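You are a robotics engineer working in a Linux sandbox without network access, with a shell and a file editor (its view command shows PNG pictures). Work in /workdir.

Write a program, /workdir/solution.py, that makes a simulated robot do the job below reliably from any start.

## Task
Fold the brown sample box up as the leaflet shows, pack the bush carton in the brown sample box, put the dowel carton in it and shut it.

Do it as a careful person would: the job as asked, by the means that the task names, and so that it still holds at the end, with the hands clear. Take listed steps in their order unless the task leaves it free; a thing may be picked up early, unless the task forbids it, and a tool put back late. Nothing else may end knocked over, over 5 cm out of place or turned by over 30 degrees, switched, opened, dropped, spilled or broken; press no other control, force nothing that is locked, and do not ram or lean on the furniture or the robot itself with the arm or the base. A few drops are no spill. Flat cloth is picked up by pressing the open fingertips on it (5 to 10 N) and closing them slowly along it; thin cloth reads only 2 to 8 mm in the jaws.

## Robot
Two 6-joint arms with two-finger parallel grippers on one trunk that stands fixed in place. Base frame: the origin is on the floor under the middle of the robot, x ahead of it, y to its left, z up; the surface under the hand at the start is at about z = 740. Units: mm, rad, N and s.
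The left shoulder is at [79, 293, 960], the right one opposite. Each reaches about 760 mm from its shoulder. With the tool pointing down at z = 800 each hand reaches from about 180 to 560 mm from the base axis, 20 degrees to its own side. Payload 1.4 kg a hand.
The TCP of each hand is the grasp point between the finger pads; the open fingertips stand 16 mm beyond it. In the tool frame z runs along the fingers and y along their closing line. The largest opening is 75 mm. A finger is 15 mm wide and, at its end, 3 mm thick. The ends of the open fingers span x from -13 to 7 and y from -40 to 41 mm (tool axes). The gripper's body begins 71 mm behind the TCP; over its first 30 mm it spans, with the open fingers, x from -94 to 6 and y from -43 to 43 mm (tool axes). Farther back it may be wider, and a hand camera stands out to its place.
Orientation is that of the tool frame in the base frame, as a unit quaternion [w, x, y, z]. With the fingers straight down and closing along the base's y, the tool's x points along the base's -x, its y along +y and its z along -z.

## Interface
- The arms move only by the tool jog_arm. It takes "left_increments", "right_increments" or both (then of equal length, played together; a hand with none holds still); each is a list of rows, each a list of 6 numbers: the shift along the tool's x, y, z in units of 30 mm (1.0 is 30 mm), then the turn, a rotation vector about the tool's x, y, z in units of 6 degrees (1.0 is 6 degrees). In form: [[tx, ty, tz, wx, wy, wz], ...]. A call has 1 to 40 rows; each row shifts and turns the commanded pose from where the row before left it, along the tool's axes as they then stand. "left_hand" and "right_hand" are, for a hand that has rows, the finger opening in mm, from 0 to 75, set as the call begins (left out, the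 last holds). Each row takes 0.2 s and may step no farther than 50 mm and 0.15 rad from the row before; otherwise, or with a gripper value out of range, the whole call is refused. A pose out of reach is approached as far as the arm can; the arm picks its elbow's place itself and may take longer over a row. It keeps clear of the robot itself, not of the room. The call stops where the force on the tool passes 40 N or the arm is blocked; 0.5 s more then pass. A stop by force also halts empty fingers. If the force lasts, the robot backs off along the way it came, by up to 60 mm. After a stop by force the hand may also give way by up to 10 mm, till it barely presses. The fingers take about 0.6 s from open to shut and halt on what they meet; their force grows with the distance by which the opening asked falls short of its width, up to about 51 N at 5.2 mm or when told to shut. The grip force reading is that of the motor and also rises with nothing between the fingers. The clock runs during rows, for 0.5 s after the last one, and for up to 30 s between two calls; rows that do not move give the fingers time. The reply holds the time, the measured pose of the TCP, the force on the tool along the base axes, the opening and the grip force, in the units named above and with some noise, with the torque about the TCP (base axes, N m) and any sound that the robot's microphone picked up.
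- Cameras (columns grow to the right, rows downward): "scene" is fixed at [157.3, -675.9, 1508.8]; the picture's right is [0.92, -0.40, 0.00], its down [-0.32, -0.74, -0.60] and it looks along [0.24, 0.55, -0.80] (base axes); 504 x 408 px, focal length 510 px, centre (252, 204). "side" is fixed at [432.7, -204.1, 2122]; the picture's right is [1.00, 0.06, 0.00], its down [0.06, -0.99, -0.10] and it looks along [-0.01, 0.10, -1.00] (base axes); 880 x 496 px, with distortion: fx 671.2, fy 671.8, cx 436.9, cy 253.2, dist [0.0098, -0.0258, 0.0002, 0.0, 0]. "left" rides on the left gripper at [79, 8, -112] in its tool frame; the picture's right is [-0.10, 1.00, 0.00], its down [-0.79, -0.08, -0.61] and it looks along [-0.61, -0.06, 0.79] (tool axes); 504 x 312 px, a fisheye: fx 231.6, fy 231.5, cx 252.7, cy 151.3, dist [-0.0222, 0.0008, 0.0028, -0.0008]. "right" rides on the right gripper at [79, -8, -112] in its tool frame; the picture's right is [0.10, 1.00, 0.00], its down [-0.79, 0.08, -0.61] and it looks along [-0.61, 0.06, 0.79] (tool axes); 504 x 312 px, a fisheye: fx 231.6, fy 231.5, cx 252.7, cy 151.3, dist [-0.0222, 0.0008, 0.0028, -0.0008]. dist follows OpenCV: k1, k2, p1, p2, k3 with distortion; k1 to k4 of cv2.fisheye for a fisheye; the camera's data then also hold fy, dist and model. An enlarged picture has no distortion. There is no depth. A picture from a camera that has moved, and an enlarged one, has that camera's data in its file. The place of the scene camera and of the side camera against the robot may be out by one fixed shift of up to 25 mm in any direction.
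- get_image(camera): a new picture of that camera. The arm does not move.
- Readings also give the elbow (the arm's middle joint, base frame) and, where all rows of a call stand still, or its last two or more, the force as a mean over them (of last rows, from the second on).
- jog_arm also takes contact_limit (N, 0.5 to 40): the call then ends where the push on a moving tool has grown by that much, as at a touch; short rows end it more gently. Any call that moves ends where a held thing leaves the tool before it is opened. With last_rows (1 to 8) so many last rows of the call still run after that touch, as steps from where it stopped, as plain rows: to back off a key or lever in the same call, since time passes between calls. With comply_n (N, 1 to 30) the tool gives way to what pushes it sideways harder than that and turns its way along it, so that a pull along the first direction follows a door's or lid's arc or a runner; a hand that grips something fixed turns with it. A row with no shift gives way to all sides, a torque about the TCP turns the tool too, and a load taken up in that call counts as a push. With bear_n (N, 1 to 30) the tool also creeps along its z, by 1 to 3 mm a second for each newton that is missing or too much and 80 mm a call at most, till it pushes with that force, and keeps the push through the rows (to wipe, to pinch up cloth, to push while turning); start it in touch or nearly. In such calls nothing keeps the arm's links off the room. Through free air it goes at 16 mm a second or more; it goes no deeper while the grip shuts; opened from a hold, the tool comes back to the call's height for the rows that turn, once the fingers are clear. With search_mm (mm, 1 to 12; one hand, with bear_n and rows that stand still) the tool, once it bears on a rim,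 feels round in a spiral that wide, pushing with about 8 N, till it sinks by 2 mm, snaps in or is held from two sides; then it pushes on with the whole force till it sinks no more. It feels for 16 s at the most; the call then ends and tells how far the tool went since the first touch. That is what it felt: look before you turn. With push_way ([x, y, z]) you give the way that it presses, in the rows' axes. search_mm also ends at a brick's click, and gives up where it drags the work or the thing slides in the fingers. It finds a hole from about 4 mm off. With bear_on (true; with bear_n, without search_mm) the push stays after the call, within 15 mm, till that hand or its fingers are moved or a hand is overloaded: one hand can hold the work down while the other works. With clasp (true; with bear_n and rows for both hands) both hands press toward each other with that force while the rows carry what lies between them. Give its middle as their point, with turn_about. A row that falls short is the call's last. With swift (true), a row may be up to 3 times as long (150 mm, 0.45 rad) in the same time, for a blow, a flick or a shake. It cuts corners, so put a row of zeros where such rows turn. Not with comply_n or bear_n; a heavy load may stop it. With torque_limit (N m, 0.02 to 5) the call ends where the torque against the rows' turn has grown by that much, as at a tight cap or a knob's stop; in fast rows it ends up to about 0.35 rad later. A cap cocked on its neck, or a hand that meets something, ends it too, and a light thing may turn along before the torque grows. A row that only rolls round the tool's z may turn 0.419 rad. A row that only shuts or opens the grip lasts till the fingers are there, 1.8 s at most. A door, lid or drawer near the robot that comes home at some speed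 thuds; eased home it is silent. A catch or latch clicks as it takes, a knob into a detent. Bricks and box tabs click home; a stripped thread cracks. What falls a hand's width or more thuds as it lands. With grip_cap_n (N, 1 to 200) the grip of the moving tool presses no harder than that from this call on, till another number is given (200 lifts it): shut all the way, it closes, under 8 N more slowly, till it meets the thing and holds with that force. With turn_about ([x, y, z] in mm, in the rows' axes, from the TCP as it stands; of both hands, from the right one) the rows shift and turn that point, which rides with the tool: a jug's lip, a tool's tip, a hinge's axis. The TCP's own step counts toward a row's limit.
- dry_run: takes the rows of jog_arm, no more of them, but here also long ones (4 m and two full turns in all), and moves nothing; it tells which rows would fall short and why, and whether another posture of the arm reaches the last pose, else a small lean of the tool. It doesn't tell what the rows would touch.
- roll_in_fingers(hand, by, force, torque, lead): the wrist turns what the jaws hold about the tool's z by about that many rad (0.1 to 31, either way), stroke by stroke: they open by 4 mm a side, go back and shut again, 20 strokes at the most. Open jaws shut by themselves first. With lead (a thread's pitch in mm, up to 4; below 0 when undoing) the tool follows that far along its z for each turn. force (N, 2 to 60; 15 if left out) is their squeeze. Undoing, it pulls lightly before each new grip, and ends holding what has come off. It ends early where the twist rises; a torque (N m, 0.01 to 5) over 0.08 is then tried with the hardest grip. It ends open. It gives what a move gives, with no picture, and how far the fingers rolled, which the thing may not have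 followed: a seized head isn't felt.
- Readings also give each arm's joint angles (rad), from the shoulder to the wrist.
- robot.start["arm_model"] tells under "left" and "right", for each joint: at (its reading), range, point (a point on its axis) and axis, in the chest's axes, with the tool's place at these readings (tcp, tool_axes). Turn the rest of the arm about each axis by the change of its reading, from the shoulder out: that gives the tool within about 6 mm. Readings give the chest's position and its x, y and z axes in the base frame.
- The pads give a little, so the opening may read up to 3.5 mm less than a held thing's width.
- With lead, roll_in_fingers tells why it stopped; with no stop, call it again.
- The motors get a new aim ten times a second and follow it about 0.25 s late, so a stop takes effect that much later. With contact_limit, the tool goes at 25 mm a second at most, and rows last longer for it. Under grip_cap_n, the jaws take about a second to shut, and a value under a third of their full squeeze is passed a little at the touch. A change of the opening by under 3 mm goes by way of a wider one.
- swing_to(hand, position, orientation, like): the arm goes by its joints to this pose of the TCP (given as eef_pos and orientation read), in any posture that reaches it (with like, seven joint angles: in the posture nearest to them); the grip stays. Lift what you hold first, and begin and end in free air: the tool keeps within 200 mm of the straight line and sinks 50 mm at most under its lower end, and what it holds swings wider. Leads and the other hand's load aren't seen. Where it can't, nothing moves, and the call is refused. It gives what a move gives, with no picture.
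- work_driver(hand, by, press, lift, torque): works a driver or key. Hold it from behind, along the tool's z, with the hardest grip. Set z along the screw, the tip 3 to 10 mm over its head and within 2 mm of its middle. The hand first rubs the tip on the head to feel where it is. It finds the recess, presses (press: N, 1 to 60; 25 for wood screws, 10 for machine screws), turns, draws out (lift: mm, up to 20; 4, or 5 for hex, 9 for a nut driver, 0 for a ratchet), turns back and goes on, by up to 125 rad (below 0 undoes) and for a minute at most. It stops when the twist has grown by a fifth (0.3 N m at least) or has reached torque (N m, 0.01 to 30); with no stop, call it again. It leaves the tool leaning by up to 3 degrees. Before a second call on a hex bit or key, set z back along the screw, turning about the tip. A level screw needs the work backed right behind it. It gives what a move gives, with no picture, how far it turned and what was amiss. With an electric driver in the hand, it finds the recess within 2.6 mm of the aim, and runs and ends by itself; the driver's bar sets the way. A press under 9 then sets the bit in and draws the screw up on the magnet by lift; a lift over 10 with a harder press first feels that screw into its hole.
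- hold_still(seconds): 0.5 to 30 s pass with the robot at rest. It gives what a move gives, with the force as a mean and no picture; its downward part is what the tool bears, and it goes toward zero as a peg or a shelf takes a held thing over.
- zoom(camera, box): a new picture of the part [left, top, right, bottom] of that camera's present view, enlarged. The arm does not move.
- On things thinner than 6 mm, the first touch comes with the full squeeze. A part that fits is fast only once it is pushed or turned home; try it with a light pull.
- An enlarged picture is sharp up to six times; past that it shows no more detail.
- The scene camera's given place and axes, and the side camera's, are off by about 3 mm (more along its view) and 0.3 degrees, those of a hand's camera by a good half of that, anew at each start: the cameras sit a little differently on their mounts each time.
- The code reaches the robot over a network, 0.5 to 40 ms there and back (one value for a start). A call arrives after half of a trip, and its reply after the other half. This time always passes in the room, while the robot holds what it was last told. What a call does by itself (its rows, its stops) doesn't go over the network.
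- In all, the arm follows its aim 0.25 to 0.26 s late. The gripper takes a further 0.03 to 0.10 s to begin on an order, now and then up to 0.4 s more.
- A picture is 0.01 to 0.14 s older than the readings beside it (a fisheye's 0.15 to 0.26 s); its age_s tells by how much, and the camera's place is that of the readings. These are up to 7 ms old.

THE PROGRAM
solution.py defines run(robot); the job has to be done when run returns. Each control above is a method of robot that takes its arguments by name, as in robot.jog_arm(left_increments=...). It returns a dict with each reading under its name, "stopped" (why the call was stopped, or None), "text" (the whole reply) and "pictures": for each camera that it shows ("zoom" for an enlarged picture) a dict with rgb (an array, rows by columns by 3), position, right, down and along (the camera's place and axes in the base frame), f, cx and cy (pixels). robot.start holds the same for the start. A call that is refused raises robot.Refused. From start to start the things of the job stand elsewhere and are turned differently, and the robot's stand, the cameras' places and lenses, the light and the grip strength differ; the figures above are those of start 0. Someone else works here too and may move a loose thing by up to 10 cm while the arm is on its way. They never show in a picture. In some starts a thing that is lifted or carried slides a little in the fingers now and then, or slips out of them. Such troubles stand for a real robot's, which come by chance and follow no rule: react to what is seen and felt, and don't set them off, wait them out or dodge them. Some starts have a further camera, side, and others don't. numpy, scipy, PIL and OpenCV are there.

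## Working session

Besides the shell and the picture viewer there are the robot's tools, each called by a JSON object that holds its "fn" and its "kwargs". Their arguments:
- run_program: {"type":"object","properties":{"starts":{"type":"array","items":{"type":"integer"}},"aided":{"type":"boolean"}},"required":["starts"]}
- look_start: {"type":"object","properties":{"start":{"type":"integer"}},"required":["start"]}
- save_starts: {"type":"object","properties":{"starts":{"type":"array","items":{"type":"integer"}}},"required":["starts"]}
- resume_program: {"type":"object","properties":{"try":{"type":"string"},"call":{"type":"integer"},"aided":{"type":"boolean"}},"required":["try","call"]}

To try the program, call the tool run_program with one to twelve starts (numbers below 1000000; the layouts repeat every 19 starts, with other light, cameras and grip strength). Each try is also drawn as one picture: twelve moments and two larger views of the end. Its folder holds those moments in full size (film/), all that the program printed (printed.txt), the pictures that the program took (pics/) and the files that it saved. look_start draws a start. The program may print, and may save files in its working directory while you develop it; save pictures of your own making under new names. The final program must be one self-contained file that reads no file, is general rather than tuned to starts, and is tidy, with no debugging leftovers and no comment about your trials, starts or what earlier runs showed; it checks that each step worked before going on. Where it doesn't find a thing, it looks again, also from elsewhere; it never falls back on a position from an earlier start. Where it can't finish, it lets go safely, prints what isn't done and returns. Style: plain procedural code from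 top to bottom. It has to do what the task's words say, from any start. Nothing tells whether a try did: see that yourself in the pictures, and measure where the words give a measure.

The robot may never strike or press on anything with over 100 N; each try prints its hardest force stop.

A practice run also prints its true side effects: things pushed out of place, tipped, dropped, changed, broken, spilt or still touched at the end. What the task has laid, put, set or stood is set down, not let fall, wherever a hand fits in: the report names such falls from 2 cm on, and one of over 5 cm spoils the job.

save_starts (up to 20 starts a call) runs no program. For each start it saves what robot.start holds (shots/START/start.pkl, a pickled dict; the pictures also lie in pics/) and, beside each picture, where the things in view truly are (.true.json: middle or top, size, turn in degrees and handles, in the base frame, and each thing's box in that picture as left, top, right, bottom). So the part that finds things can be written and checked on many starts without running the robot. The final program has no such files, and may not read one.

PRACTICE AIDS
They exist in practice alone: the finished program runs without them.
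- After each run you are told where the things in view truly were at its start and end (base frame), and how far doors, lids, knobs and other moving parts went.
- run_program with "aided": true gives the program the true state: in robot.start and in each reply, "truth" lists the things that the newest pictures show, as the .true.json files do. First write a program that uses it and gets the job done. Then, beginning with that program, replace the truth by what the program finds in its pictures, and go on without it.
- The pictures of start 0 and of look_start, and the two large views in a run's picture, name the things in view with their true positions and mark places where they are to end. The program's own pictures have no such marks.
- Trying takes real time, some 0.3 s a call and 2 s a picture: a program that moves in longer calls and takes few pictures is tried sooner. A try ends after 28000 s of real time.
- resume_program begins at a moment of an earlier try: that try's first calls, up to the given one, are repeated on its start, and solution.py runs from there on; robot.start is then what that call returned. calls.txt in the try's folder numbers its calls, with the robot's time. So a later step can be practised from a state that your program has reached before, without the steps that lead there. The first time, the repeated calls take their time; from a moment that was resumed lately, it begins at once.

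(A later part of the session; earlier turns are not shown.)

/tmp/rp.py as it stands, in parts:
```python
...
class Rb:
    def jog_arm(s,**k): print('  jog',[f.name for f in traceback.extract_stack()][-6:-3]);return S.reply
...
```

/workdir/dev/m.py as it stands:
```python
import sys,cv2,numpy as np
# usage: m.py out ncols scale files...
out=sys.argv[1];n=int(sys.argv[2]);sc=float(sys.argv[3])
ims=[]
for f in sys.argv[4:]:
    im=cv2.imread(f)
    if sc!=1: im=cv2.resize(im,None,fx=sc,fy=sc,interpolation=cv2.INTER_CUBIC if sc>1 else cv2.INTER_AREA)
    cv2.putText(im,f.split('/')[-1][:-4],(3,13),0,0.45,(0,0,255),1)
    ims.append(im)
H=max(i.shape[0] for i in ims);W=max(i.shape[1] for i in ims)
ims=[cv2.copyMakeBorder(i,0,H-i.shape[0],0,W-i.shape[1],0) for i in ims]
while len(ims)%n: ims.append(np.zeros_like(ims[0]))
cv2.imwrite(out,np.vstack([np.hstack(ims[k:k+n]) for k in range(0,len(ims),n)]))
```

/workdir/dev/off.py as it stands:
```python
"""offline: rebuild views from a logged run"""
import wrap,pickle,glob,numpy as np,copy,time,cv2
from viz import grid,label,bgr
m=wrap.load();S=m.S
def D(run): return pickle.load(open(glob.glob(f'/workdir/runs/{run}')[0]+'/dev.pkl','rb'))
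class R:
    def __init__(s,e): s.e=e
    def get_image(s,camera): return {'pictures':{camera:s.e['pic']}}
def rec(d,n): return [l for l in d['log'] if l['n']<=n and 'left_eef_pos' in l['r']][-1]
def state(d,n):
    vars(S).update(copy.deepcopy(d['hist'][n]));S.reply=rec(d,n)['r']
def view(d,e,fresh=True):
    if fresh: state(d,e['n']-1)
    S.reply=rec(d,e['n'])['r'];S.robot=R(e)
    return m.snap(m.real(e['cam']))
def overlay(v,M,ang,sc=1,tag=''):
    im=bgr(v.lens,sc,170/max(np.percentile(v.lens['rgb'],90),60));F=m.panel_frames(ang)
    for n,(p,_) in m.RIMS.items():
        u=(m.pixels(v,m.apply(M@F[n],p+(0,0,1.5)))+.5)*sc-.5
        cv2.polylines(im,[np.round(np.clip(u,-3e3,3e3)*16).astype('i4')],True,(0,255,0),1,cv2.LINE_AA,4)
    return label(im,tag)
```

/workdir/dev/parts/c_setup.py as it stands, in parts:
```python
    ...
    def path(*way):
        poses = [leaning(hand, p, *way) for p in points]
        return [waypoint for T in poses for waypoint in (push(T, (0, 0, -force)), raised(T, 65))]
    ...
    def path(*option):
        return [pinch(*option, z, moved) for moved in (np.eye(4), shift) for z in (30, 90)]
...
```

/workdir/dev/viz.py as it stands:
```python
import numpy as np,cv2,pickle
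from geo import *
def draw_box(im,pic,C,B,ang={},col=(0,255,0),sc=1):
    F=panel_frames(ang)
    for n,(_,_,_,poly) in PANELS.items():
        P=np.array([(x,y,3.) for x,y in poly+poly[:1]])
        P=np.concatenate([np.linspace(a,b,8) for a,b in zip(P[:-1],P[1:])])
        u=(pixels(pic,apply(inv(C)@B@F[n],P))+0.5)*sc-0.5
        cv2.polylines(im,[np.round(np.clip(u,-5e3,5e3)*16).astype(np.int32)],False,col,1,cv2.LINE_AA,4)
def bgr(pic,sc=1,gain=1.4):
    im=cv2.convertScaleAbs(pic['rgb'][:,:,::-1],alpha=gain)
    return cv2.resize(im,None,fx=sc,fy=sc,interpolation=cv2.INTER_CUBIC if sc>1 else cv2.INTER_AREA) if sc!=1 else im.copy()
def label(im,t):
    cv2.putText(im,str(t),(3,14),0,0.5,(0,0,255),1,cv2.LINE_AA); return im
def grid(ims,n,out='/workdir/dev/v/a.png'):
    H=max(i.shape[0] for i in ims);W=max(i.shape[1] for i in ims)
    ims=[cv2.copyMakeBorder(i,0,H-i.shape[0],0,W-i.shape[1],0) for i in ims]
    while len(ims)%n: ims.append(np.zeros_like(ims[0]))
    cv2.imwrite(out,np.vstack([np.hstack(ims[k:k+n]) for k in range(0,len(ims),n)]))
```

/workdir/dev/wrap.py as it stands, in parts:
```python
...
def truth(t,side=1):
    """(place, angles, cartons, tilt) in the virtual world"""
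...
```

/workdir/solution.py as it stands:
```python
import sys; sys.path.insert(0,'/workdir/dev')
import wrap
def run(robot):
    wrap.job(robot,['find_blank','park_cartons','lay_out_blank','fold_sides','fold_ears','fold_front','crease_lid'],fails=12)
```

{"fn": "run_program", "kwargs": {"starts": [55,46,54,40], "aided": true}}

```text
start 55: the program ran to its end; ended at 1301 s after 782 calls; force stops 0; side effects: none; picture: runs/083_start55/film.png
truly, at the start (base frame, mm): brown sample box middle [346.0, -152.0, 741.0], turned -156.0 degrees; bush carton middle [570.0, 213.0, 748.0], turned -19.0 degrees; brown sample box inside top [346.0, -153.0, 743.0], turned -156.0 degrees; dowel carton middle [610.0, 92.0, 748.0], turned -178.0 degrees; brown sample box back wall middle [388.0, -247.0, 741.0], turned to -0.0 degrees (shut 90.0, open 0.0); brown sample box right side middle [237.0, -200.0, 741.0], turned to -0.0 degrees (shut 90.0, open 0.0); brown sample box right back ear middle [279.0, -294.0, 741.0], turned to 0.0 degrees (shut 90.0, open 0.0); brown sample box left side middle [455.0, -103.0, 741.0], turned to -0.0 degrees (shut 90.0, open 0.0); brown sample box front wall middle [303.0, -56.0, 741.0], turned to -0.0 degrees (shut 90.0, open 0.0); brown sample box left back ear middle [496.0, -197.0, 741.0], turned to 0.0 degrees (shut 90.0, open 0.0); brown sample box lid middle [428.0, -337.0, 741.0], turned to 0.0 degrees (shut 90.0, open 0.0); brown sample box wall top middle [291.0, -28.0, 741.0], turned to -0.0 degrees (shut 90.0, open 0.0); brown sample box right front ear middle [195.0, -106.0, 741.0], turned to -0.0 degrees (shut 90.0, open 0.0); brown sample box left front ear middle [413.0, -9.0, 741.0], turned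 to -0.0 degrees (shut 90.0, open 0.0); brown sample box right lid wing middle [331.0, -384.0, 741.0], turned to 0.0 degrees (shut 90.0, open 0.0); brown sample box inner wall middle [279.0, 0.0, 741.0], turned to -0.0 degrees (shut 90.0, open 0.0)
truly, at the end (base frame, mm): brown sample box middle [376.0, -11.0, 741.0], turned 177.0 degrees; bush carton middle [311.0, 244.0, 748.0], turned 0.0 degrees; brown sample box inside top [376.0, -13.0, 743.0], turned 177.0 degrees; dowel carton middle [419.0, 182.0, 748.0], turned 169.0 degrees; brown sample box lid flap middle [362.0, -300.0, 759.0], turned to 50.4 degrees (shut 90.0, open 0.0); brown sample box right lid wing middle [279.0, -213.0, 762.0], turned to 88.2 degrees (shut 90.0, open 0.0); brown sample box lid middle [366.0, -214.0, 741.0], turned to -0.0 degrees (shut 90.0, open 0.0); brown sample box left lid wing middle [455.0, -222.0, 762.0], turned to 85.4 degrees (shut 90.0, open 0.0); brown sample box back wall middle [371.0, -115.0, 741.0], turned to 0.0 degrees (shut 90.0, open 0.0); brown sample box right back ear middle [310.0, -82.0, 770.0], turned to 88.6 degrees (shut 90.0, open 0.0); brown sample box left back ear middle [435.0, -88.0, 770.0], turned to 89.6 degrees (shut 90.0, open 0.0); brown sample box right front ear middle [317.0, 65.0, 770.0], turned to 89.6 degrees (shut 90.0, open 0.0); brown sample box wall top middle [380.0, 62.0, 797.0], turned to 78.1 degrees (shut 90.0, open 0.0); brown sample box front wall middle [380.0, 65.0, 769.0], turned to 89.6 degrees (shut 90.0, open 0.0); brown sample box inner wall middle [379.0, 58.0, 771.0], turned to 101.0 degrees (shut 90.0, open 0.0); brown sample box right side middle [284.0, -7.0, 769.0], turned to 88.6 degrees (shut 90.0, open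 0.0)
truly, parts that move: brown sample box back wall turns from 90 (shut) to 0 (open) degrees: -0 at the start, -0.6 to 1.1 on the way, 0 at the end; brown sample box right side turns from 90 (shut) to 0 (open) degrees: -0 at the start, -0 to 135.6 on the way, 88.6 at the end; brown sample box right back ear turns from 90 (shut) to 0 (open) degrees: 0 at the start, -2.3 to 152.3 on the way, 88.6 at the end; brown sample box left side turns from 90 (shut) to 0 (open) degrees: -0 at the start, -0 to 140.3 on the way, 88.6 at the end; brown sample box front wall turns from 90 (shut) to 0 (open) degrees: -0 at the start, -0.7 to 92.6 on the way, 89.6 at the end; brown sample box left back ear turns from 90 (shut) to 0 (open) degrees: 0 at the start, -8.7 to 153.6 on the way, 89.6 at the end; brown sample box lid turns from 90 (shut) to 0 (open) degrees: 0 at the start, -0.9 to 1.1 on the way, -0 at the end; brown sample box wall top turns from 90 (shut) to 0 (open) degrees: -0 at the start, -0.6 to 79.9 on the way, 78.1 at the end
== find_blank True call 12 t9 [ 346 -152  204]
== park_cartons True call 50 t63 [ 346 -152  204]
== lay_out_blank True call 80 t103 [331 -56 185]
== fold_sides True call 278 t410 [414 -35 174]
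== fold_ears True call 385 t626 [371 -30 177]
  [441] ['roll_front', 'lock_front'] heard: click, click
== fold_front True call 448 t789 [371 -30 177]
== crease_lid True call 782 t1301 [376 -11 177]
wall 1539 near side:89 near front ear:90 near back ear:89 far back ear:90 front:90 top:78 inner:101 back:0 lid:-0 near wing:88 far wing:85 flap:50

start 46: the program ran to its end; ended at 938 s after 537 calls; force stops 0; side effects: none; picture: runs/083_start46/film.png
truly, at the start (base frame, mm): brown sample box middle [356.0, -63.0, 741.0], turned -163.0 degrees; bush carton middle [461.0, 337.0, 748.0], turned 80.0 degrees; brown sample box inside top [356.0, -65.0, 743.0], turned -163.0 degrees; dowel carton middle [468.0, 195.0, 748.0], turned -1.0 degrees; brown sample box lid flap middle [441.0, -349.0, 741.0], turned to 0.0 degrees (shut 90.0, open 0.0); brown sample box inner wall middle [308.0, 95.0, 741.0], turned to -0.0 degrees (shut 90.0, open 0.0); brown sample box right lid wing middle [311.0, -292.0, 741.0], turned to 0.0 degrees (shut 90.0, open 0.0); brown sample box wall top middle [317.0, 66.0, 741.0], turned to -0.0 degrees (shut 90.0, open 0.0); brown sample box front wall middle [326.0, 36.0, 741.0], turned to -0.0 degrees (shut 90.0, open 0.0); brown sample box left front ear middle [440.0, 69.0, 741.0], turned to -0.0 degrees (shut 90.0, open 0.0); brown sample box lid middle [414.0, -258.0, 741.0], turned to 0.0 degrees (shut 90.0, open 0.0); brown sample box right front ear middle [212.0, 1.0, 741.0], turned to -0.0 degrees (shut 90.0, open 0.0); brown sample box right back ear middle [271.0, -196.0, 741.0], turned to 0.0 degrees (shut 90.0, open 0.0); brown sample box left lid wing middle [518.0, -231.0, 741.0], turned to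 0.0 degrees (shut 90.0, open 0.0); brown sample box left side middle [470.0, -29.0, 741.0], turned to -0.0 degrees (shut 90.0, open 0.0); brown sample box back wall middle [386.0, -163.0, 741.0], turned to -0.0 degrees (shut 90.0, open 0.0)
truly, at the end (base frame, mm): brown sample box middle [377.0, -10.0, 741.0], turned 177.0 degrees; bush carton middle [461.0, 337.0, 748.0], turned 80.0 degrees; brown sample box inside top [376.0, -11.0, 743.0], turned 177.0 degrees; dowel carton middle [310.0, 251.0, 748.0], turned 0.0 degrees; brown sample box lid flap middle [362.0, -299.0, 759.0], turned to 49.8 degrees (shut 90.0, open 0.0); brown sample box right lid wing middle [281.0, -212.0, 762.0], turned to 93.5 degrees (shut 90.0, open 0.0); brown sample box lid middle [366.0, -213.0, 741.0], turned to -0.0 degrees (shut 90.0, open 0.0); brown sample box left lid wing middle [454.0, -220.0, 762.0], turned to 88.0 degrees (shut 90.0, open 0.0); brown sample box back wall middle [371.0, -114.0, 741.0], turned to 0.0 degrees (shut 90.0, open 0.0); brown sample box right back ear middle [310.0, -81.0, 770.0], turned to 87.9 degrees (shut 90.0, open 0.0); brown sample box left back ear middle [436.0, -86.0, 770.0], turned to 88.7 degrees (shut 90.0, open 0.0); brown sample box right front ear middle [318.0, 67.0, 770.0], turned to 89.6 degrees (shut 90.0, open 0.0); brown sample box wall top middle [380.0, 64.0, 797.0], turned to 81.0 degrees (shut 90.0, open 0.0); brown sample box front wall middle [380.0, 67.0, 769.0], turned to 89.6 degrees (shut 90.0, open 0.0); brown sample box inner wall middle [380.0, 60.0, 770.0], turned to 98.2 degrees (shut 90.0, open 0.0); brown sample box right side middle [285.0, -5.0, 769.0], turned to 88.9 degrees (shut 90.0, open 0.0)
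truly, parts that move: brown sample box lid flap turns from 90 (shut) to 0 (open) degrees: 0 at the start, 0 to 90 on the way, 49.8 at the end; brown sample box inner wall turns from 90 (shut) to 0 (open) degrees: -0 at the start, -0.1 to 122.9 on the way, 98.2 at the end; brown sample box right lid wing turns from 90 (shut) to 0 (open) degrees: 0 at the start, 0 to 156.9 on the way, 93.5 at the end; brown sample box wall top turns from 90 (shut) to 0 (open) degrees: -0 at the start, -0.6 to 81.8 on the way, 81 at the end; brown sample box front wall turns from 90 (shut) to 0 (open) degrees: -0 at the start, -1.4 to 90.7 on the way, 89.6 at the end; brown sample box left front ear turns from 90 (shut) to 0 (open) degrees: -0 at the start, -13.1 to 137 on the way, 89.6 at the end; brown sample box lid turns from 90 (shut) to 0 (open) degrees: 0 at the start, -1.2 to 1.2 on the way, -0 at the end; brown sample box right front ear turns from 90 (shut) to 0 (open) degrees: -0 at the start, -11.2 to 135.3 on the way, 89.6 at the end
== find_blank True call 12 t9 [356 -63 197]
== park_cartons True call 22 t24 [356 -63 197]
== lay_out_blank True call 52 t61 [338 -37 184]
== fold_sides True call 195 t315 [408 -24 175]
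== fold_ears True call 315 t544 [372 -23 177]
  [345] ['roll_front', 'lock_front'] heard: click, click
== fold_front True call 352 t636 [373 -22 178]
== crease_lid True call 537 t938 [377 -10 177]
wall 1120 near side:89 near front ear:90 near back ear:88 far back ear:89 front:90 top:81 inner:98 back:0 lid:-0 near wing:94 far wing:88 flap:50

start 54: the program ran to its end; ended at 1029 s after 616 calls; force stops 1, the hardest at 40 N; side effects: none; picture: runs/083_start54/film.png
truly, at the start (base frame, mm): brown sample box middle [335.0, -211.0, 741.0], turned 158.0 degrees; bush carton middle [443.0, 118.0, 748.0], turned -102.0 degrees; brown sample box inside top [335.0, -212.0, 743.0], turned 158.0 degrees; dowel carton middle [605.0, 48.0, 748.0], turned 36.0 degrees; brown sample box back wall middle [295.0, -307.0, 741.0], turned to -0.0 degrees (shut 90.0, open 0.0); brown sample box front wall middle [375.0, -114.0, 741.0], turned to -0.0 degrees (shut 90.0, open 0.0); brown sample box right side middle [225.0, -165.0, 741.0], turned to -0.0 degrees (shut 90.0, open 0.0); brown sample box left side middle [445.0, -256.0, 741.0], turned to -0.0 degrees (shut 90.0, open 0.0); brown sample box wall top middle [387.0, -86.0, 741.0], turned to -0.0 degrees (shut 90.0, open 0.0); brown sample box right back ear middle [186.0, -260.0, 741.0], turned to 0.0 degrees (shut 90.0, open 0.0); brown sample box right front ear middle [264.0, -71.0, 741.0], turned to -0.0 degrees (shut 90.0, open 0.0); brown sample box left back ear middle [406.0, -351.0, 741.0], turned to 0.0 degrees (shut 90.0, open 0.0); brown sample box left front ear middle [484.0, -162.0, 741.0], turned to -0.0 degrees (shut 90.0, open 0.0); brown sample box inner wall middle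 [398.0, -58.0, 741.0], turned to -0.0 degrees (shut 90.0, open 0.0); brown sample box lid middle [257.0, -399.0, 741.0], turned to 0.0 degrees (shut 90.0, open 0.0); brown sample box right lid wing middle [156.0, -360.0, 741.0], turned to 0.0 degrees (shut 90.0, open 0.0)
truly, at the end (base frame, mm): brown sample box middle [376.0, -12.0, 742.0], turned 177.0 degrees; bush carton middle [308.0, 252.0, 748.0], turned -180.0 degrees; brown sample box inside top [376.0, -14.0, 743.0], turned 177.0 degrees; dowel carton middle [419.0, 251.0, 748.0], turned 0.0 degrees; brown sample box lid flap middle [359.0, -300.0, 760.0], turned to 52.7 degrees (shut 90.0, open 0.0); brown sample box right lid wing middle [278.0, -213.0, 762.0], turned to 92.4 degrees (shut 90.0, open 0.0); brown sample box lid middle [364.0, -215.0, 741.0], turned to 0.0 degrees (shut 90.0, open 0.0); brown sample box left lid wing middle [452.0, -223.0, 762.0], turned to 88.2 degrees (shut 90.0, open 0.0); brown sample box back wall middle [370.0, -116.0, 742.0], turned to -0.0 degrees (shut 90.0, open 0.0); brown sample box right back ear middle [309.0, -82.0, 770.0], turned to 88.4 degrees (shut 90.0, open 0.0); brown sample box left back ear middle [435.0, -89.0, 770.0], turned to 89.5 degrees (shut 90.0, open 0.0); brown sample box right front ear middle [318.0, 65.0, 770.0], turned to 89.6 degrees (shut 90.0, open 0.0); brown sample box wall top middle [380.0, 61.0, 797.0], turned to 78.6 degrees (shut 90.0, open 0.0); brown sample box front wall middle [381.0, 65.0, 769.0], turned to 89.6 degrees (shut 90.0, open 0.0); brown sample box right side middle [284.0, -7.0, 769.0], turned to 88.7 degrees (shut 90.0, open 0.0); brown sample box inner wall middle [380.0, 58.0, 771.0], turned to 100.5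 degrees (shut 90.0, open 0.0)
truly, parts that move: brown sample box back wall turns from 90 (shut) to 0 (open) degrees: -0 at the start, -0.6 to 1.5 on the way, -0 at the end; brown sample box front wall turns from 90 (shut) to 0 (open) degrees: -0 at the start, -1.8 to 92 on the way, 89.6 at the end; brown sample box right side turns from 90 (shut) to 0 (open) degrees: -0 at the start, -0 to 141 on the way, 88.7 at the end; brown sample box left side turns from 90 (shut) to 0 (open) degrees: -0 at the start, -0 to 142.3 on the way, 88.7 at the end; brown sample box wall top turns from 90 (shut) to 0 (open) degrees: -0 at the start, -0.7 to 79.8 on the way, 78.6 at the end; brown sample box right back ear turns from 90 (shut) to 0 (open) degrees: 0 at the start, -10.1 to 151.4 on the way, 88.4 at the end; brown sample box right front ear turns from 90 (shut) to 0 (open) degrees: -0 at the start, -10 to 137.2 on the way, 89.6 at the end; brown sample box left back ear turns from 90 (shut) to 0 (open) degrees: 0 at the start, -12.9 to 153.2 on the way, 89.5 at the end
== find_blank True call 12 t7 [ 335 -211  158]
== park_cartons True call 41 t54 [ 335 -211  158]
== lay_out_blank True call 71 t97 [341 -40 177]
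  [118] ['raise_panel', 'attempt'] stopped in row 1 (right hand): the force on the tool passed its limit at 40 N (the readings are from after the stop); the commanded pose is now the measured one
lift: stopped in row 1 (right hand): the force on the tool passed its limit at 40 N (the readings are from after the stop); the commanded pose is now the measured one
== fold_sides True call 270 t403 [414 -26 174]
== fold_ears True call 379 t620 [374 -21 176]
  [411] ['roll_front', 'lock_front'] heard: click, click
== fold_front True call 418 t713 [375 -20 176]
== crease_lid True call 616 t1029 [376 -12 177]
wall 1228 near side:89 near front ear:90 near back ear:88 far back ear:90 front:90 top:79 inner:100 back:-0 lid:0 near wing:92 far wing:88 flap:53

start 40: the program ran to its end; ended at 905 s after 524 calls; force stops 0; side effects: none; picture: runs/083_start40/film.png
truly, at the start (base frame, mm): brown sample box middle [294.0, -165.0, 741.0], turned -157.0 degrees; bush carton middle [613.0, 251.0, 748.0], turned -139.0 degrees; brown sample box inside top [294.0, -167.0, 743.0], turned -157.0 degrees; dowel carton middle [513.0, 175.0, 748.0], turned 87.0 degrees; brown sample box front wall middle [253.0, -69.0, 741.0], turned to -0.0 degrees (shut 90.0, open 0.0); brown sample box wall top middle [241.0, -40.0, 741.0], turned to -0.0 degrees (shut 90.0, open 0.0); brown sample box inner wall middle [230.0, -12.0, 741.0], turned to -0.0 degrees (shut 90.0, open 0.0); brown sample box right front ear middle [144.0, -116.0, 741.0], turned to -0.0 degrees (shut 90.0, open 0.0); brown sample box left front ear middle [364.0, -25.0, 741.0], turned to -0.0 degrees (shut 90.0, open 0.0); brown sample box right side middle [184.0, -211.0, 741.0], turned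 to -0.0 degrees (shut 90.0, open 0.0); brown sample box left side middle [404.0, -119.0, 741.0], turned to -0.0 degrees (shut 90.0, open 0.0); brown sample box back wall middle [334.0, -261.0, 741.0], turned to -0.0 degrees (shut 90.0, open 0.0); brown sample box right back ear middle [223.0, -306.0, 741.0], turned to 0.0 degrees (shut 90.0, open 0.0); brown sample box left back ear middle [443.0, -214.0, 741.0], turned to 0.0 degrees (shut 90.0, open 0.0); brown sample box lid middle [372.0, -353.0, 741.0], turned to 0.0 degrees (shut 90.0, open 0.0); brown sample box right lid wing middle [274.0, -397.0, 741.0], turned to 0.0 degrees (shut 90.0, open 0.0)
truly, at the end (base frame, mm): brown sample box middle [375.0, -2.0, 741.0], turned 177.0 degrees; bush carton middle [482.0, 261.0, 748.0], turned -139.0 degrees; brown sample box inside top [375.0, -3.0, 743.0], turned 177.0 degrees; dowel carton middle [308.0, 252.0, 748.0], turned 0.0 degrees; brown sample box lid flap middle [360.0, -291.0, 759.0], turned to 48.8 degrees (shut 90.0, open 0.0); brown sample box right lid wing middle [278.0, -203.0, 762.0], turned to 92.5 degrees (shut 90.0, open 0.0); brown sample box lid middle [365.0, -205.0, 741.0], turned to -0.0 degrees (shut 90.0, open 0.0); brown sample box left lid wing middle [452.0, -212.0, 762.0], turned to 88.4 degrees (shut 90.0, open 0.0); brown sample box back wall middle [370.0, -106.0, 741.0], turned to 0.0 degrees (shut 90.0, open 0.0); brown sample box right back ear middle [308.0, -74.0, 770.0], turned to 85.7 degrees (shut 90.0, open 0.0); brown sample box left back ear middle [434.0, -79.0, 770.0], turned to 88.7 degrees (shut 90.0, open 0.0); brown sample box right front ear middle [316.0, 75.0, 770.0], turned to 89.6 degrees (shut 90.0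, open 0.0); brown sample box wall top middle [379.0, 72.0, 797.0], turned to 79.5 degrees (shut 90.0, open 0.0); brown sample box front wall middle [379.0, 75.0, 769.0], turned to 89.6 degrees (shut 90.0, open 0.0); brown sample box inner wall middle [379.0, 68.0, 771.0], turned to 99.6 degrees (shut 90.0, open 0.0); box leaflet middle [636.0, -214.0, 873.0], turned -98.0 degrees
truly, parts that move: brown sample box front wall turns from 90 (shut) to 0 (open) degrees: -0 at the start, -0.9 to 90.7 on the way, 89.6 at the end; brown sample box wall top turns from 90 (shut) to 0 (open) degrees: -0 at the start, -0.2 to 81.3 on the way, 79.5 at the end; brown sample box inner wall turns from 90 (shut) to 0 (open) degrees: -0 at the start, -0.1 to 123 on the way, 99.6 at the end; brown sample box right front ear turns from 90 (shut) to 0 (open) degrees: -0 at the start, -11.2 to 136.2 on the way, 89.6 at the end; brown sample box left front ear turns from 90 (shut) to 0 (open) degrees: -0 at the start, -13.5 to 137 on the way, 89.6 at the end; brown sample box right side turns from 90 (shut) to 0 (open) degrees: -0 at the start, -0 to 141.6 on the way, 88.8 at the end; brown sample box left side turns from 90 (shut) to 0 (open) degrees: -0 at the start, -0 to 142.7 on the way, 88.7 at the end; brown sample box back wall turns from 90 (shut) to 0 (open) degrees: -0 at the start, -0.8 to 0.3 on the way, 0 at the end
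== find_blank True call 12 t9 [ 294 -165  203]
== park_cartons True call 29 t40 [ 294 -165  202]
== lay_out_blank True call 59 t82 [335 -33 184]
== fold_sides True call 184 t282 [383 -16 175]
== fold_ears True call 288 t491 [368 -22 178]
  [319] ['roll_front', 'lock_front'] heard: click, click
== fold_front True call 326 t583 [368 -21 178]
== crease_lid True call 524 t905 [375  -2 177]
wall 1088 near front ear:90 near back ear:86 far back ear:89 front:90 top:80 inner:100 back:0 lid:-0 near wing:92 far wing:88 flap:49
```

```bash
cd /workdir; cp dev/keep/solution_082.py solution.py; cat runs/083_start55/notes.txt | cut -c1-150; cd dev; python3 lt.py 083_start55 | cut -c1-260
```

```text
15 t15 carton bush l True [570 222 162] [0.2 9.3 0.6]
24 t27 carton bush l True [486 234 161] [-0.7  7.   0.4]
34 t41 carton dowel l True [613  94   2] [2.8 2.4 0.2]
43 t54 carton dowel l True [463 154   2] [-1.1  7.8  0.3]
53 t68 look r  [ 347 -146  204]  d[ 1.5  5.8 -0.4]  
62 t87 look r  [331 -47 184]  d[ 0.   9.1 -0.4]  
83 t112 look r  [328 -49 184]  d[-3.2  7.9 -0.7] fside -1/0 
97 t140 look r  [304 -56 184]  d[-3.2  5.9 -0.8] fside 4/5 
106 t159 look r  [329 -38 182]  d[-4.7  8.5 -0.1]  
109 t162 look r  [334 -37 182]  d[0.2 9.  0.6] fside 7/5 
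127 t186 look r  [336 -36 182]  d[0.  9.9 0.4] fside 22/23 
144 t210 look r  [334 -37 183]  d[-1.1 10.8  0.7] fside 38/38 
  choose way_across r (-15, -10, -1) -2
154 t233 look r  [330 -40 183]  d[-1.6  5.9  0.1] fside 84/82 
164 t247 look r  [384 -24 176]  d[-4.4  7.2 -0.1]  
  choose way_across r (-15, 40, 1) 4
167 t250 look r  [384 -25 176]  d[-4.5  6.3  0. ] nside 4/0 
  choose way_across r (-15, 40, 1) 1
  choose way_across r (-15, 40, 1) 4
184 t273 look r  [407 -11 174]  d[-3.1  5.2  0.1] nside 15/17 
194 t288 look r  [388 -19 175]  d[-4.6  6.9 -0.1]  
197 t291 look r  [388 -21 175]  d[-4.5  5.2 -0.1] nside 18/17 
  choose way_across r (-15, 55, 1) 4
217 t319 look r  [398 -15 175]  d[-4.1  5.3  0.2] nside 26/26 
237 t345 look r  [399 -14 175]  d[-3.   7.9 -0.3] nside 51/51 
247 t366 look r  [407 -11 174]  d[-2.1  6.9 -0.2] nside 77/76 
257 t380 look r  [399 -26 175]  d[-2.3  4.9 -0.2]  
260 t382 look r  [398 -22 175]  d[-3.3  8.7  0.4] nside 77/76 
278 t410 look r  [411 -29 174]  d[-2.7  5.9 -0.3] nside 81/80 
288 t424 look r  [367 -25 177]  d[-3.4  6.9 -0.1]  
291 t427 look r  [369 -26 177]  d[-1.7  6.6  0. ] nbear -1/-1 fbear -2/-1 
  choose fold_ear r (-1, 0) 5
304 t464 look r  [369 -27 177]  d[-1.2  5.8  0. ] nbear 93/90 fbear -2/-1 
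318 t496 look r  [370 -25 177]  d[-2.5  7.5  0.2] fside 84/80 nbear 94/90 fbear 91/91 
321 t504 look l  [372 -26 177]  d[-1.   6.2  0.2] fside 84/80 inne 1/0 
337 t526 look l  [371 -25 176]  d[-2.1  6.7  0.3] fside 84/80 nbear 94/90 inne 16/16 
354 t550 look l  [371 -24 176]  d[-1.7  6.5  0. ] fside 84/80 nbear 94/90 inne 28/28 
357 t554 look l  [371 -24 176]  d[-1.4  6.  -0.2] fside 84/80 nfear -1/-1 ffear -2/-1 nbear 94/90 
371 t592 look l  [368 -24 177]  d[-1.3  6.1 -0. ] fside 84/80 nfear 82/81 ffear -2/-1 nbear 94/90 
385 t626 look l  [369 -25 177]  d[-2.2  4.9 -0.2] nfear 82/81 ffear 82/82 nbear 94/90 
413 t700 look l  [369 -25 177]  d[-1.3  5.4 -0.1] nbear 94/89 fron 54/53 top 2/20 inne 48/70 
448 t789 look l  [369 -26 177]  d[-1.4  4.4 -0.1] nbear 94/89 fron 88/90 
451 t797 look r  [371 -26 177]  d[-0.1  4.3 -0.5] nbear 94/89 fwing -1/0 
466 t815 look r  [353 -25 176]  d[-0.7  3.1 -0.6] nbear 94/89 fwing 1/0 
479 t833 look r  [345 -22 174]  d[-0.3  3.7 -0.7] nbear 94/89 fwing 7/5 
493 t851 look r  [316 -16 171]  d[-2.4  6.  -0.6] nbear 94/89 fwing 6/4 
503 t872 look r  [359 -15 177]  d[-1.9 10.3 -0.3] nbear 94/89 
506 t879 look r  [360 -21 176]  d[-0.7  4.6 -0.8] nbear 94/89 fwing 4/4 
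522 t902 look r  [350 -21 175]  d[ 1.3  2.9 -0.3] nbear 94/89 fwing 26/22 
541 t930 look r  [347 -21 174]  d[ 0.7  2.1 -0.6] nbear 94/89 fwing 37/37 
  choose way_across r (-15, -220, -1) -34
  choose way_across r (-15, -220, -1) -22
551 t961 look r  [345 -29 175]  d[ 1.1  3.2 -0.3] nbear 94/89 fwing 84/82 
567 t986 look r  [342 -27 173]  d[-1.   4.4  0.1] nbear 94/89 fwing 88/86 
578 t1010 look r  [386 -17 178]  d[-2.   9.6 -0.4] nbear 94/89 
581 t1013 look r  [387 -22 178]  d[-1.5  5.2 -0.3] nbear 94/89 nwing -3/0 
  choose way_across r (-15, 220, 1) 3
594 t1030 look r  [385 -20 178]  d[-3.   6.5  0.3] nbear 94/89 nwing -3/0 
  choose way_across r (-15, 220, 1) 1
  choose way_across r (-15, 220, 1) 5
607 t1046 look r  [385 -21 177]  d[-2.5  6.6  0.1] nbear 94/89 nwing -2/0 
  choose way_across r (-15, 220, 1) 0
  choose way_across r (-15, 220, 1) 3
620 t1063 look r  [384 -21 177]  d[-2.9  6.7  0.1] nbear 94/89 nwing -2/0 
  choose way_across r (-15, 220, 1) -2
  choose way_across r (-15, 220, 1) 1
635 t1082 look r  [385 -22 177]  d[-2.6  6.7  0.3] nbear 94/89 nwing -4/0 
  choose way_across r (-15, 220, 1) -2
  choose way_across r (-15, 220, 1) 1
650 t1100 look r  [384 -22 177]  d[-2.6  6.4  0.3] nbear 94/89 nwing 11/10 
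  choose way_across r (-15, 220, 1) -3
  choose way_across r (-15, 220, 1) 0
667 t1124 look r  [384 -22 176]  d[-2.1  6.7  0.1] nbear 94/89 nwing 29/28 
  choose way_across r (-15, 220, 1) -3
  choose way_across r (-15, 220, 1) 0
684 t1148 look r  [382 -24 177]  d[-2.4  7.7  0.2] nbear 94/89 nwing 43/42 
  choose way_across r (-15, 220, 1) -2
694 t1170 look r  [372 -25 177]  d[-3.4  6.7  0.1] nbear 94/89 nwing 81/80 
  choose way_across r (-15, 220, 1) -11
713 t1200 look r  [373 -24 177]  d[-2.4  7.5  0.2] nbear 94/89 nwing 89/88 
716 t1204 look r  [373 -30 178]  d[-1.9  1.2  0.2] nbear 94/89 flap 1/0 
726 t1222 look r  [377  -3 176]  d[-0.9  8.7 -0.3] nbear 94/89 
729 t1225 look r  [373  -8 177]  d[-4.5  3.7  0.3] nbear 94/89 flap 1/0 
745 t1248 look r  [371  -7 177]  d[-6.4  4.8  0.4] nbear 94/89 flap 20/20 
764 t1274 look r  [372  -8 178]  d[-4.7  3.8  0.1] nbear 94/89 flap 30/30 
782 t1301 look r  [374  -8 178]  d[-2.5  3.   0.4] nbear 94/89 flap 50/50 
3_start55 84 far si lean2 a0 BAD 15 x-0 dz2.2 w58.0 G9|[r-0 d2.5 x-2 w58 G8]|[r4 d4.1 x-7 w55 G9]|[r11 d3.9 x-9 w51 G10]|[r25 d-19.4 x5 w47 G0]|[r22 d-21.2 x-8 w46 G0]
3_start55 110 far si lean1 a5 OK  49 x2 dz2.4 w56.1 G2|x3 dz2.4 w53.5 G2|x5 dz2.5 w50.8 G8|x3 dz1.0 w50.8 G8|[r3 d9.2 x-2 w50 G19]|[r11 d9.4 x-4 w50 G18]|[r21 d9.5 x-5 w50 G18]
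3_start55 168 near s lean14 a0 OK  40 x2 dz2.2 w56.5 G4|x4 dz2.1 w54.2 G5|x3 dz1.3 w54.4 G5|[r4 d2.9 x2 w52 G11]|[r12 d2.9 x3 w49 G16]|[r23 d3.1 x2 w49 G15]
3_start55 322 inner lean1 a0 OK  38 x1 dz2.4 w55.9 G5|x-1 dz1.3 w55.6 G4|[r4 d2.4 x-1 w53 G11]|[r12 d1.5 x-0 w50 G10]|[r23 d-0.1 x1 w48 G16]
3_start55 452 far wi lean1 a0 BAD 14 x3 dz2.3 w48.9 G3|x4 dz2.4 w45.4 G2|x6 dz2.2 w42.4 G5|x4 dz0.9 w42.4 G6|[r2 d4.5 x-9 w40 G12]|[r9 d4.8 x-15 w38 G15]|[r19 d-18.7 x-16 w35 G0]
3_start55 467 far wi lean1 a0 BAD 16 x-0 dz2.3 w49.8 G6|[r-1 d3.1 x-2 w50 G6]|[r4 d4.4 x-8 w46 G6]|[r11 d4.4 x-11 w44 G13]|[r22 d-17.0 x-12 w40 G0]
3_start55 480 far wi lean0 a5 BAD 9 x2 dz2.3 w48.3 G2|x3 dz2.3 w45.4 G7|[r-1 d8.3 x1 w45 G6]|[r0 d8.9 x-20 w43 G11]|[r8 d-1.7 x-7 w35 G0]|[r7 d-6.5 x-22 w37 G0]
3_start55 507 far wi lean1 a4 OK  47 x1 dz2.2 w49.4 G6|[r-0 d7.5 x-1 w49 G6]|[r3 d8.6 x-8 w45 G5]|[r9 d8.8 x-16 w44 G13]|[r20 d8.8 x-17 w44 G12]|[r28 d8.7 x-17 w44 G13]
3_start55 582 near w lean15 a0 BAD 9 x3 dz2.4 w48.3 G4|x5 dz2.3 w45.4 G5|[r-1 d3.7 x4 w45 G5]|[r5 d4.1 x3 w43 G6]|[r13 d-12.6 x6 w38 G0]
3_start55 595 near w lean15 a0 BAD 8 x3 dz2.7 w48.7 G0|x5 dz2.3 w45.8 G6|[r-1 d3.2 x4 w46 G6]|[r5 d3.7 x4 w43 G9]|[r13 d-12.6 x6 w38 G0]
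3_start55 608 near w lean16 a0 BAD 8 x1 dz2.6 w48.9 G4|x5 dz2.3 w44.9 G11|x4 dz1.1 w45.4 G3|[r4 d3.5 x3 w43 G10]|[r12 d-12.2 x6 w38 G0]
3_start55 621 near w lean15 a0 BAD 2 x3 dz2.4 w48.5 G1|x6 dz2.2 w45.4 G4|x8 dz2.2 w42.2 G4|x11 dz1.8 w39.5 G6|x10 dz0.9 w39.5 G6|[r5 d-4.7 x10 w36 G0]|[r12 d-12.0 x9 w32 G0]
3_start55 636 near w lean16 a0 OK  35 x1 dz2.4 w48.9 G7|x-0 dz1.2 w48.9 G6|[r4 d3.9 x-1 w46 G9]|[r12 d3.8 x1 w44 G14]|[r23 d3.8 x1 w44 G11]
3_start55 730 flap lean-15 a0 OK  44 x3 dz1.9 w48.3 G4|x2 dz1.3 w48.3 G4|[r3 d2.9 x1 w46 G7]|[r12 d3.2 x2 w44 G13]|[r23 d3.4 x1 w44 G12]
```

```bash
cd /workdir; python3 dev/m.py dev/v/a.png 3 1 runs/082_start55/film/0[2-7]*.png; python3 dev/m.py dev/v/b.png 4 0.65 $(for n in 101 117 129 148 168 188 208 219 230 233 258 269 272 294 305 348 404 460 573 587; do echo runs/082_start55/pics/${n}_right.png; done)
```

```text
(no output)
```

View /workdir/dev/v/a.png

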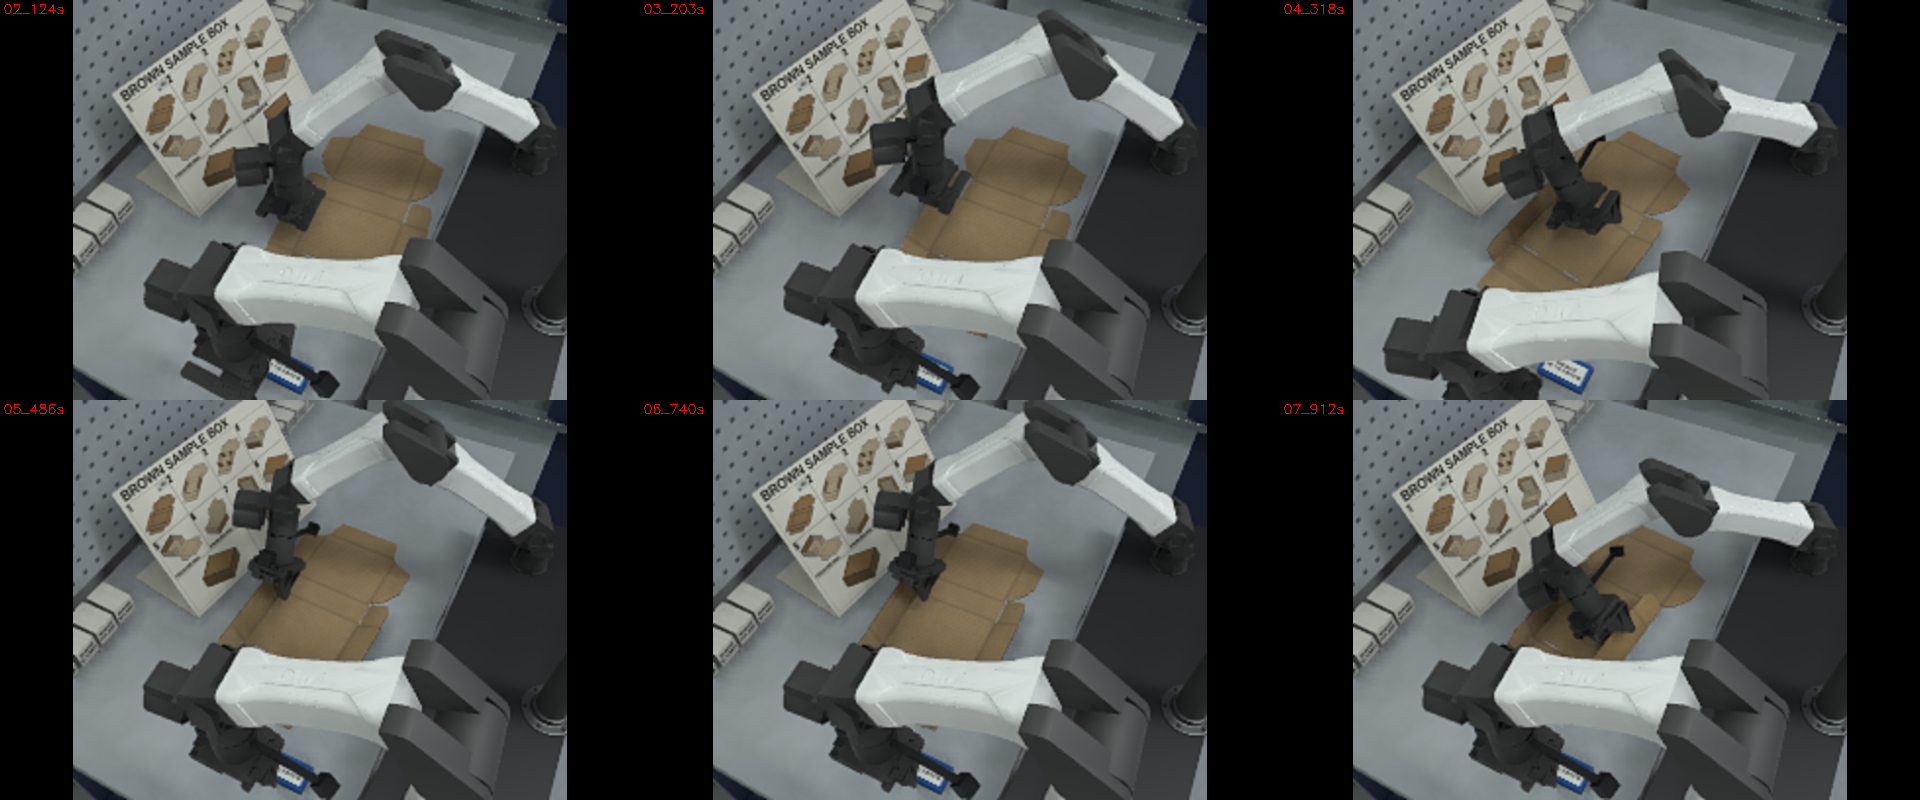

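View /workdir/dev/v/b.png

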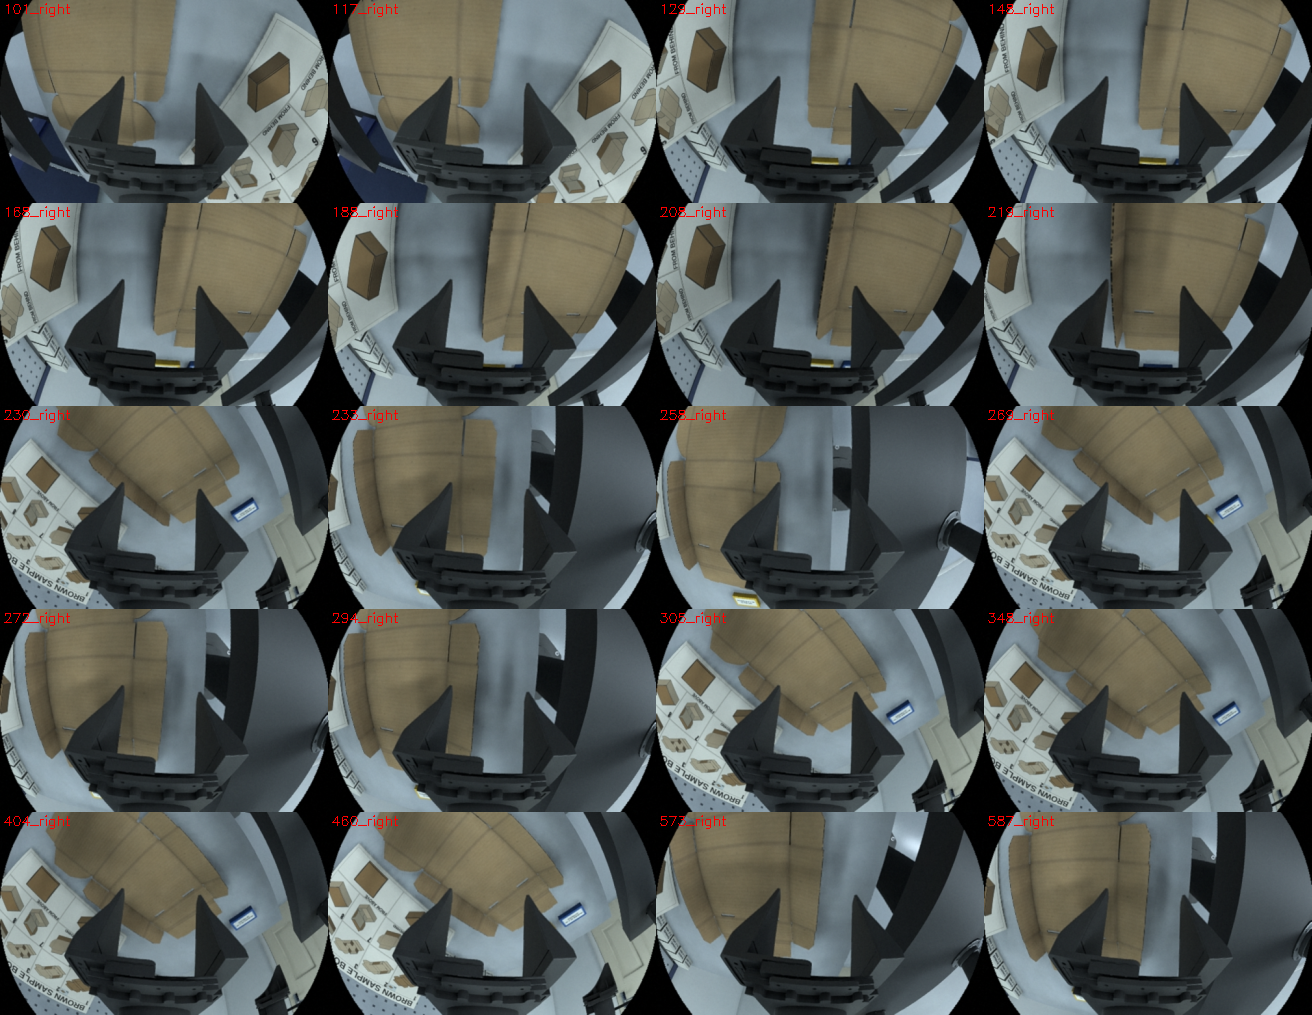

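```bash
cd /workdir; awk '$2>270 && $2<420' runs/082_start55/calls.txt | tr '\n' ';' | sed 's/jog_arm/J/g; s/get_image/IMG/g; s/ s / /g'; echo; awk '$2>700 && $2<830' runs/082_start55/calls.txt | tr '\n' ';' | sed 's/jog_arm/J/g; s/get_image/IMG/g; s/ s / /g'; echo; cat runs/082_start55/pics/305_right.json | head -c 700; cat dev/off.py
```

```text
181 270.3 hold_still;182 273.0 J;183 274.2 J;184 275.3 J;185 277.0 J;186 277.0 IMG;187 277.9 J;188 279.1 J;189 280.4 J;190 284.2 J;191 286.3 J;192 287.4 J;193 288.6 J;194 289.3 J;195 291.8 J;196 291.8 IMG;197 292.6 J;198 295.0 J;199 295.0 IMG;200 295.9 J;201 297.6 J;202 299.0 J;203 300.9 J;204 301.6 J;205 302.5 J;206 303.4 J;207 304.6 J;208 305.9 J;209 307.0 J;210 308.1 J;211 311.6 hold_still;212 312.4 J;213 313.3 J;214 314.6 J;215 316.5 J;216 317.4 J;217 318.1 J;218 318.9 J;219 319.6 J;220 320.5 J;221 322.7 J;222 322.7 IMG;223 324.0 J;224 326.7 J;225 328.0 J;226 331.2 J;227 332.9 J;228 334.0 J;229 335.1 J;230 335.9 J;231 338.4 J;232 338.4 IMG;233 339.2 J;234 341.6 J;235 341.6 IMG;236 342.5 J;237 344.2 J;238 345.6 J;239 347.5 J;240 348.2 J;241 349.6 J;242 351.9 J;243 353.1 J;244 354.1 J;245 355.0 J;246 356.1 J;247 357.4 J;248 358.6 J;249 359.7 J;250 363.2 hold_still;251 364.0 J;252 364.9 J;253 365.6 J;254 367.3 J;255 369.3 J;256 369.3 IMG;257 370.3 J;258 372.4 J;259 373.7 J;260 376.9 J;261 378.2 J;262 379.1 J;263 380.2 J;264 380.9 J;265 383.5 J;266 383.5 IMG;267 384.4 J;268 386.8 J;269 388.1 J;270 391.4 J;271 393.0 J;272 394.2 J;273 395.3 J;274 396.0 J;275 398.5 J;276 398.5 IMG;277 399.6 J;278 402.3 J;279 403.6 J;280 406.8 J;281 408.3 J;282 409.2 J;283 410.3 J;284 411.0 J;285 413.5 J;286 413.6 IMG;287 414.8 J;288 417.1 J;289 418.4 J;
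477 700.3 J;478 700.3 IMG;479 701.4 J;480 703.9 J;481 705.3 J;482 708.4 J;483 709.9 J;484 711.0 J;485 712.1 J;486 712.9 J;487 715.4 J;488 715.4 IMG;489 716.5 J;490 719.0 J;491 720.3 J;492 723.5 J;493 725.0 J;494 725.9 J;495 727.0 J;496 727.8 J;497 730.3 J;498 730.3 IMG;499 731.3 J;500 733.9 J;501 735.2 J;502 738.3 J;503 739.8 J;504 741.0 J;505 742.1 J;506 742.8 J;507 745.3 J;508 745.3 IMG;509 746.4 J;510 748.9 J;511 750.2 J;512 753.5 J;513 755.0 J;514 756.2 J;515 757.3 J;516 758.0 J;517 760.5 J;518 760.5 IMG;519 761.4 J;520 764.5 J;521 764.5 IMG;522 765.5 J;523 767.9 J;524 769.2 J;525 772.8 J;526 774.3 J;527 775.2 J;528 776.3 J;529 777.0 J;530 779.6 J;531 779.6 IMG;532 780.4 J;533 782.8 J;534 782.8 IMG;535 784.2 J;536 785.9 J;537 787.4 J;538 789.4 J;539 790.3 J;540 791.2 J;541 792.1 J;542 793.2 J;543 794.6 J;544 795.7 J;545 796.8 J;546 800.3 hold_still;547 801.8 J;548 804.2 J;549 805.1 J;550 805.1 IMG;551 806.1 J;552 808.4 J;553 809.8 J;554 813.6 J;555 814.9 J;556 816.0 J;557 817.2 J;558 817.9 J;559 820.4 J;560 820.4 IMG;561 821.4 J;562 823.7 J;563 825.0 J;564 828.4 J;
{"position": [270.8, -118.0, 1047.1], "right": [-0.717, 0.6963, -0.036], "down": [0.4478, 0.4993, 0.7416], "along": [0.5344, 0.5156, -0.6698], "f": 231.6, "cx": 252.7, "cy": 151.3, "fy": 231.5, "dist": [-0.0222, 0.0008, 0.0028, -0.0008], "model": "fisheye", "age_s": 0.215}"""offline: rebuild views from a logged run"""
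import wrap,pickle,glob,numpy as np,copy,time,cv2
from viz import grid,label,bgr
m=wrap.load();S=m.S
def D(run): return pickle.load(open(glob.glob(f'/workdir/runs/{run}')[0]+'/dev.pkl','rb'))
class R:
    def __init__(s,e): s.e=e
    def get_image(s,camera): return {'pictures':{camera:s.e['pic']}}
def rec(d,n): return [l for l in d['log'] if l['n']<=n and 'left_eef_pos' in l['r']][-1]
def state(d,n):
    vars(S).update(copy.deepcopy(d['hist'][n]));S.reply=rec(d,n)['r']
def view(d,e,fresh=True):
    if fresh: state(d,e['n']-1)
    S.reply=rec(d,e['n'])['r'];S.robot=R(e)
    return m.snap(m.real(e['cam']))
def overlay(v,M,ang,sc=1,tag=''):
    im=bgr(v.lens,sc,170/max(np.percentile(v.lens['rgb'],90),60));F=m.panel_frames(ang)
    for n,(p,_) in m.RIMS.items():
        u=(m.pixels(v,m.apply(M@F[n],p+(0,0,1.5)))+.5)*sc-.5
        cv2.polylines(im,[np.round(np.clip(u,-3e3,3e3)*16).astype('i4')],True,(0,255,0),1,cv2.LINE_AA,4)
    return label(im,tag)
```

```bash
cd /workdir; cat > solution.py <<'EOF'
import sys,pickle; sys.path.insert(0,'/workdir/dev')
import wrap,numpy as np
def show(r):
    p,a,c,t=wrap.truth(r.get('truth'))
    print(p.round(1),{k:round(v) for k,v in a.items() if abs(v)>2},t,r['right_eef_pos'],r['right_orientation'],r['right_width'],r['right_gripper_force'],r['right_force'],r['right_joint angles'])
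def run(robot):
    show(robot.start)
    for c in ('right','scene'): r=robot.get_image(camera=c)
    print([ (e['name'],e.get('centre'),e.get('size'),e.get('yaw')) for e in r['truth'] if 'box ' not in e['name'] or 'leaflet' in e['name']])
    r=robot.jog_arm(right_increments=[[0]*6],right_hand=0,grip_cap_n=20);show(r)
    for c in ('right','scene'): r=robot.get_image(camera=c)
    show(r)
EOF
```

```text
(no output)
```

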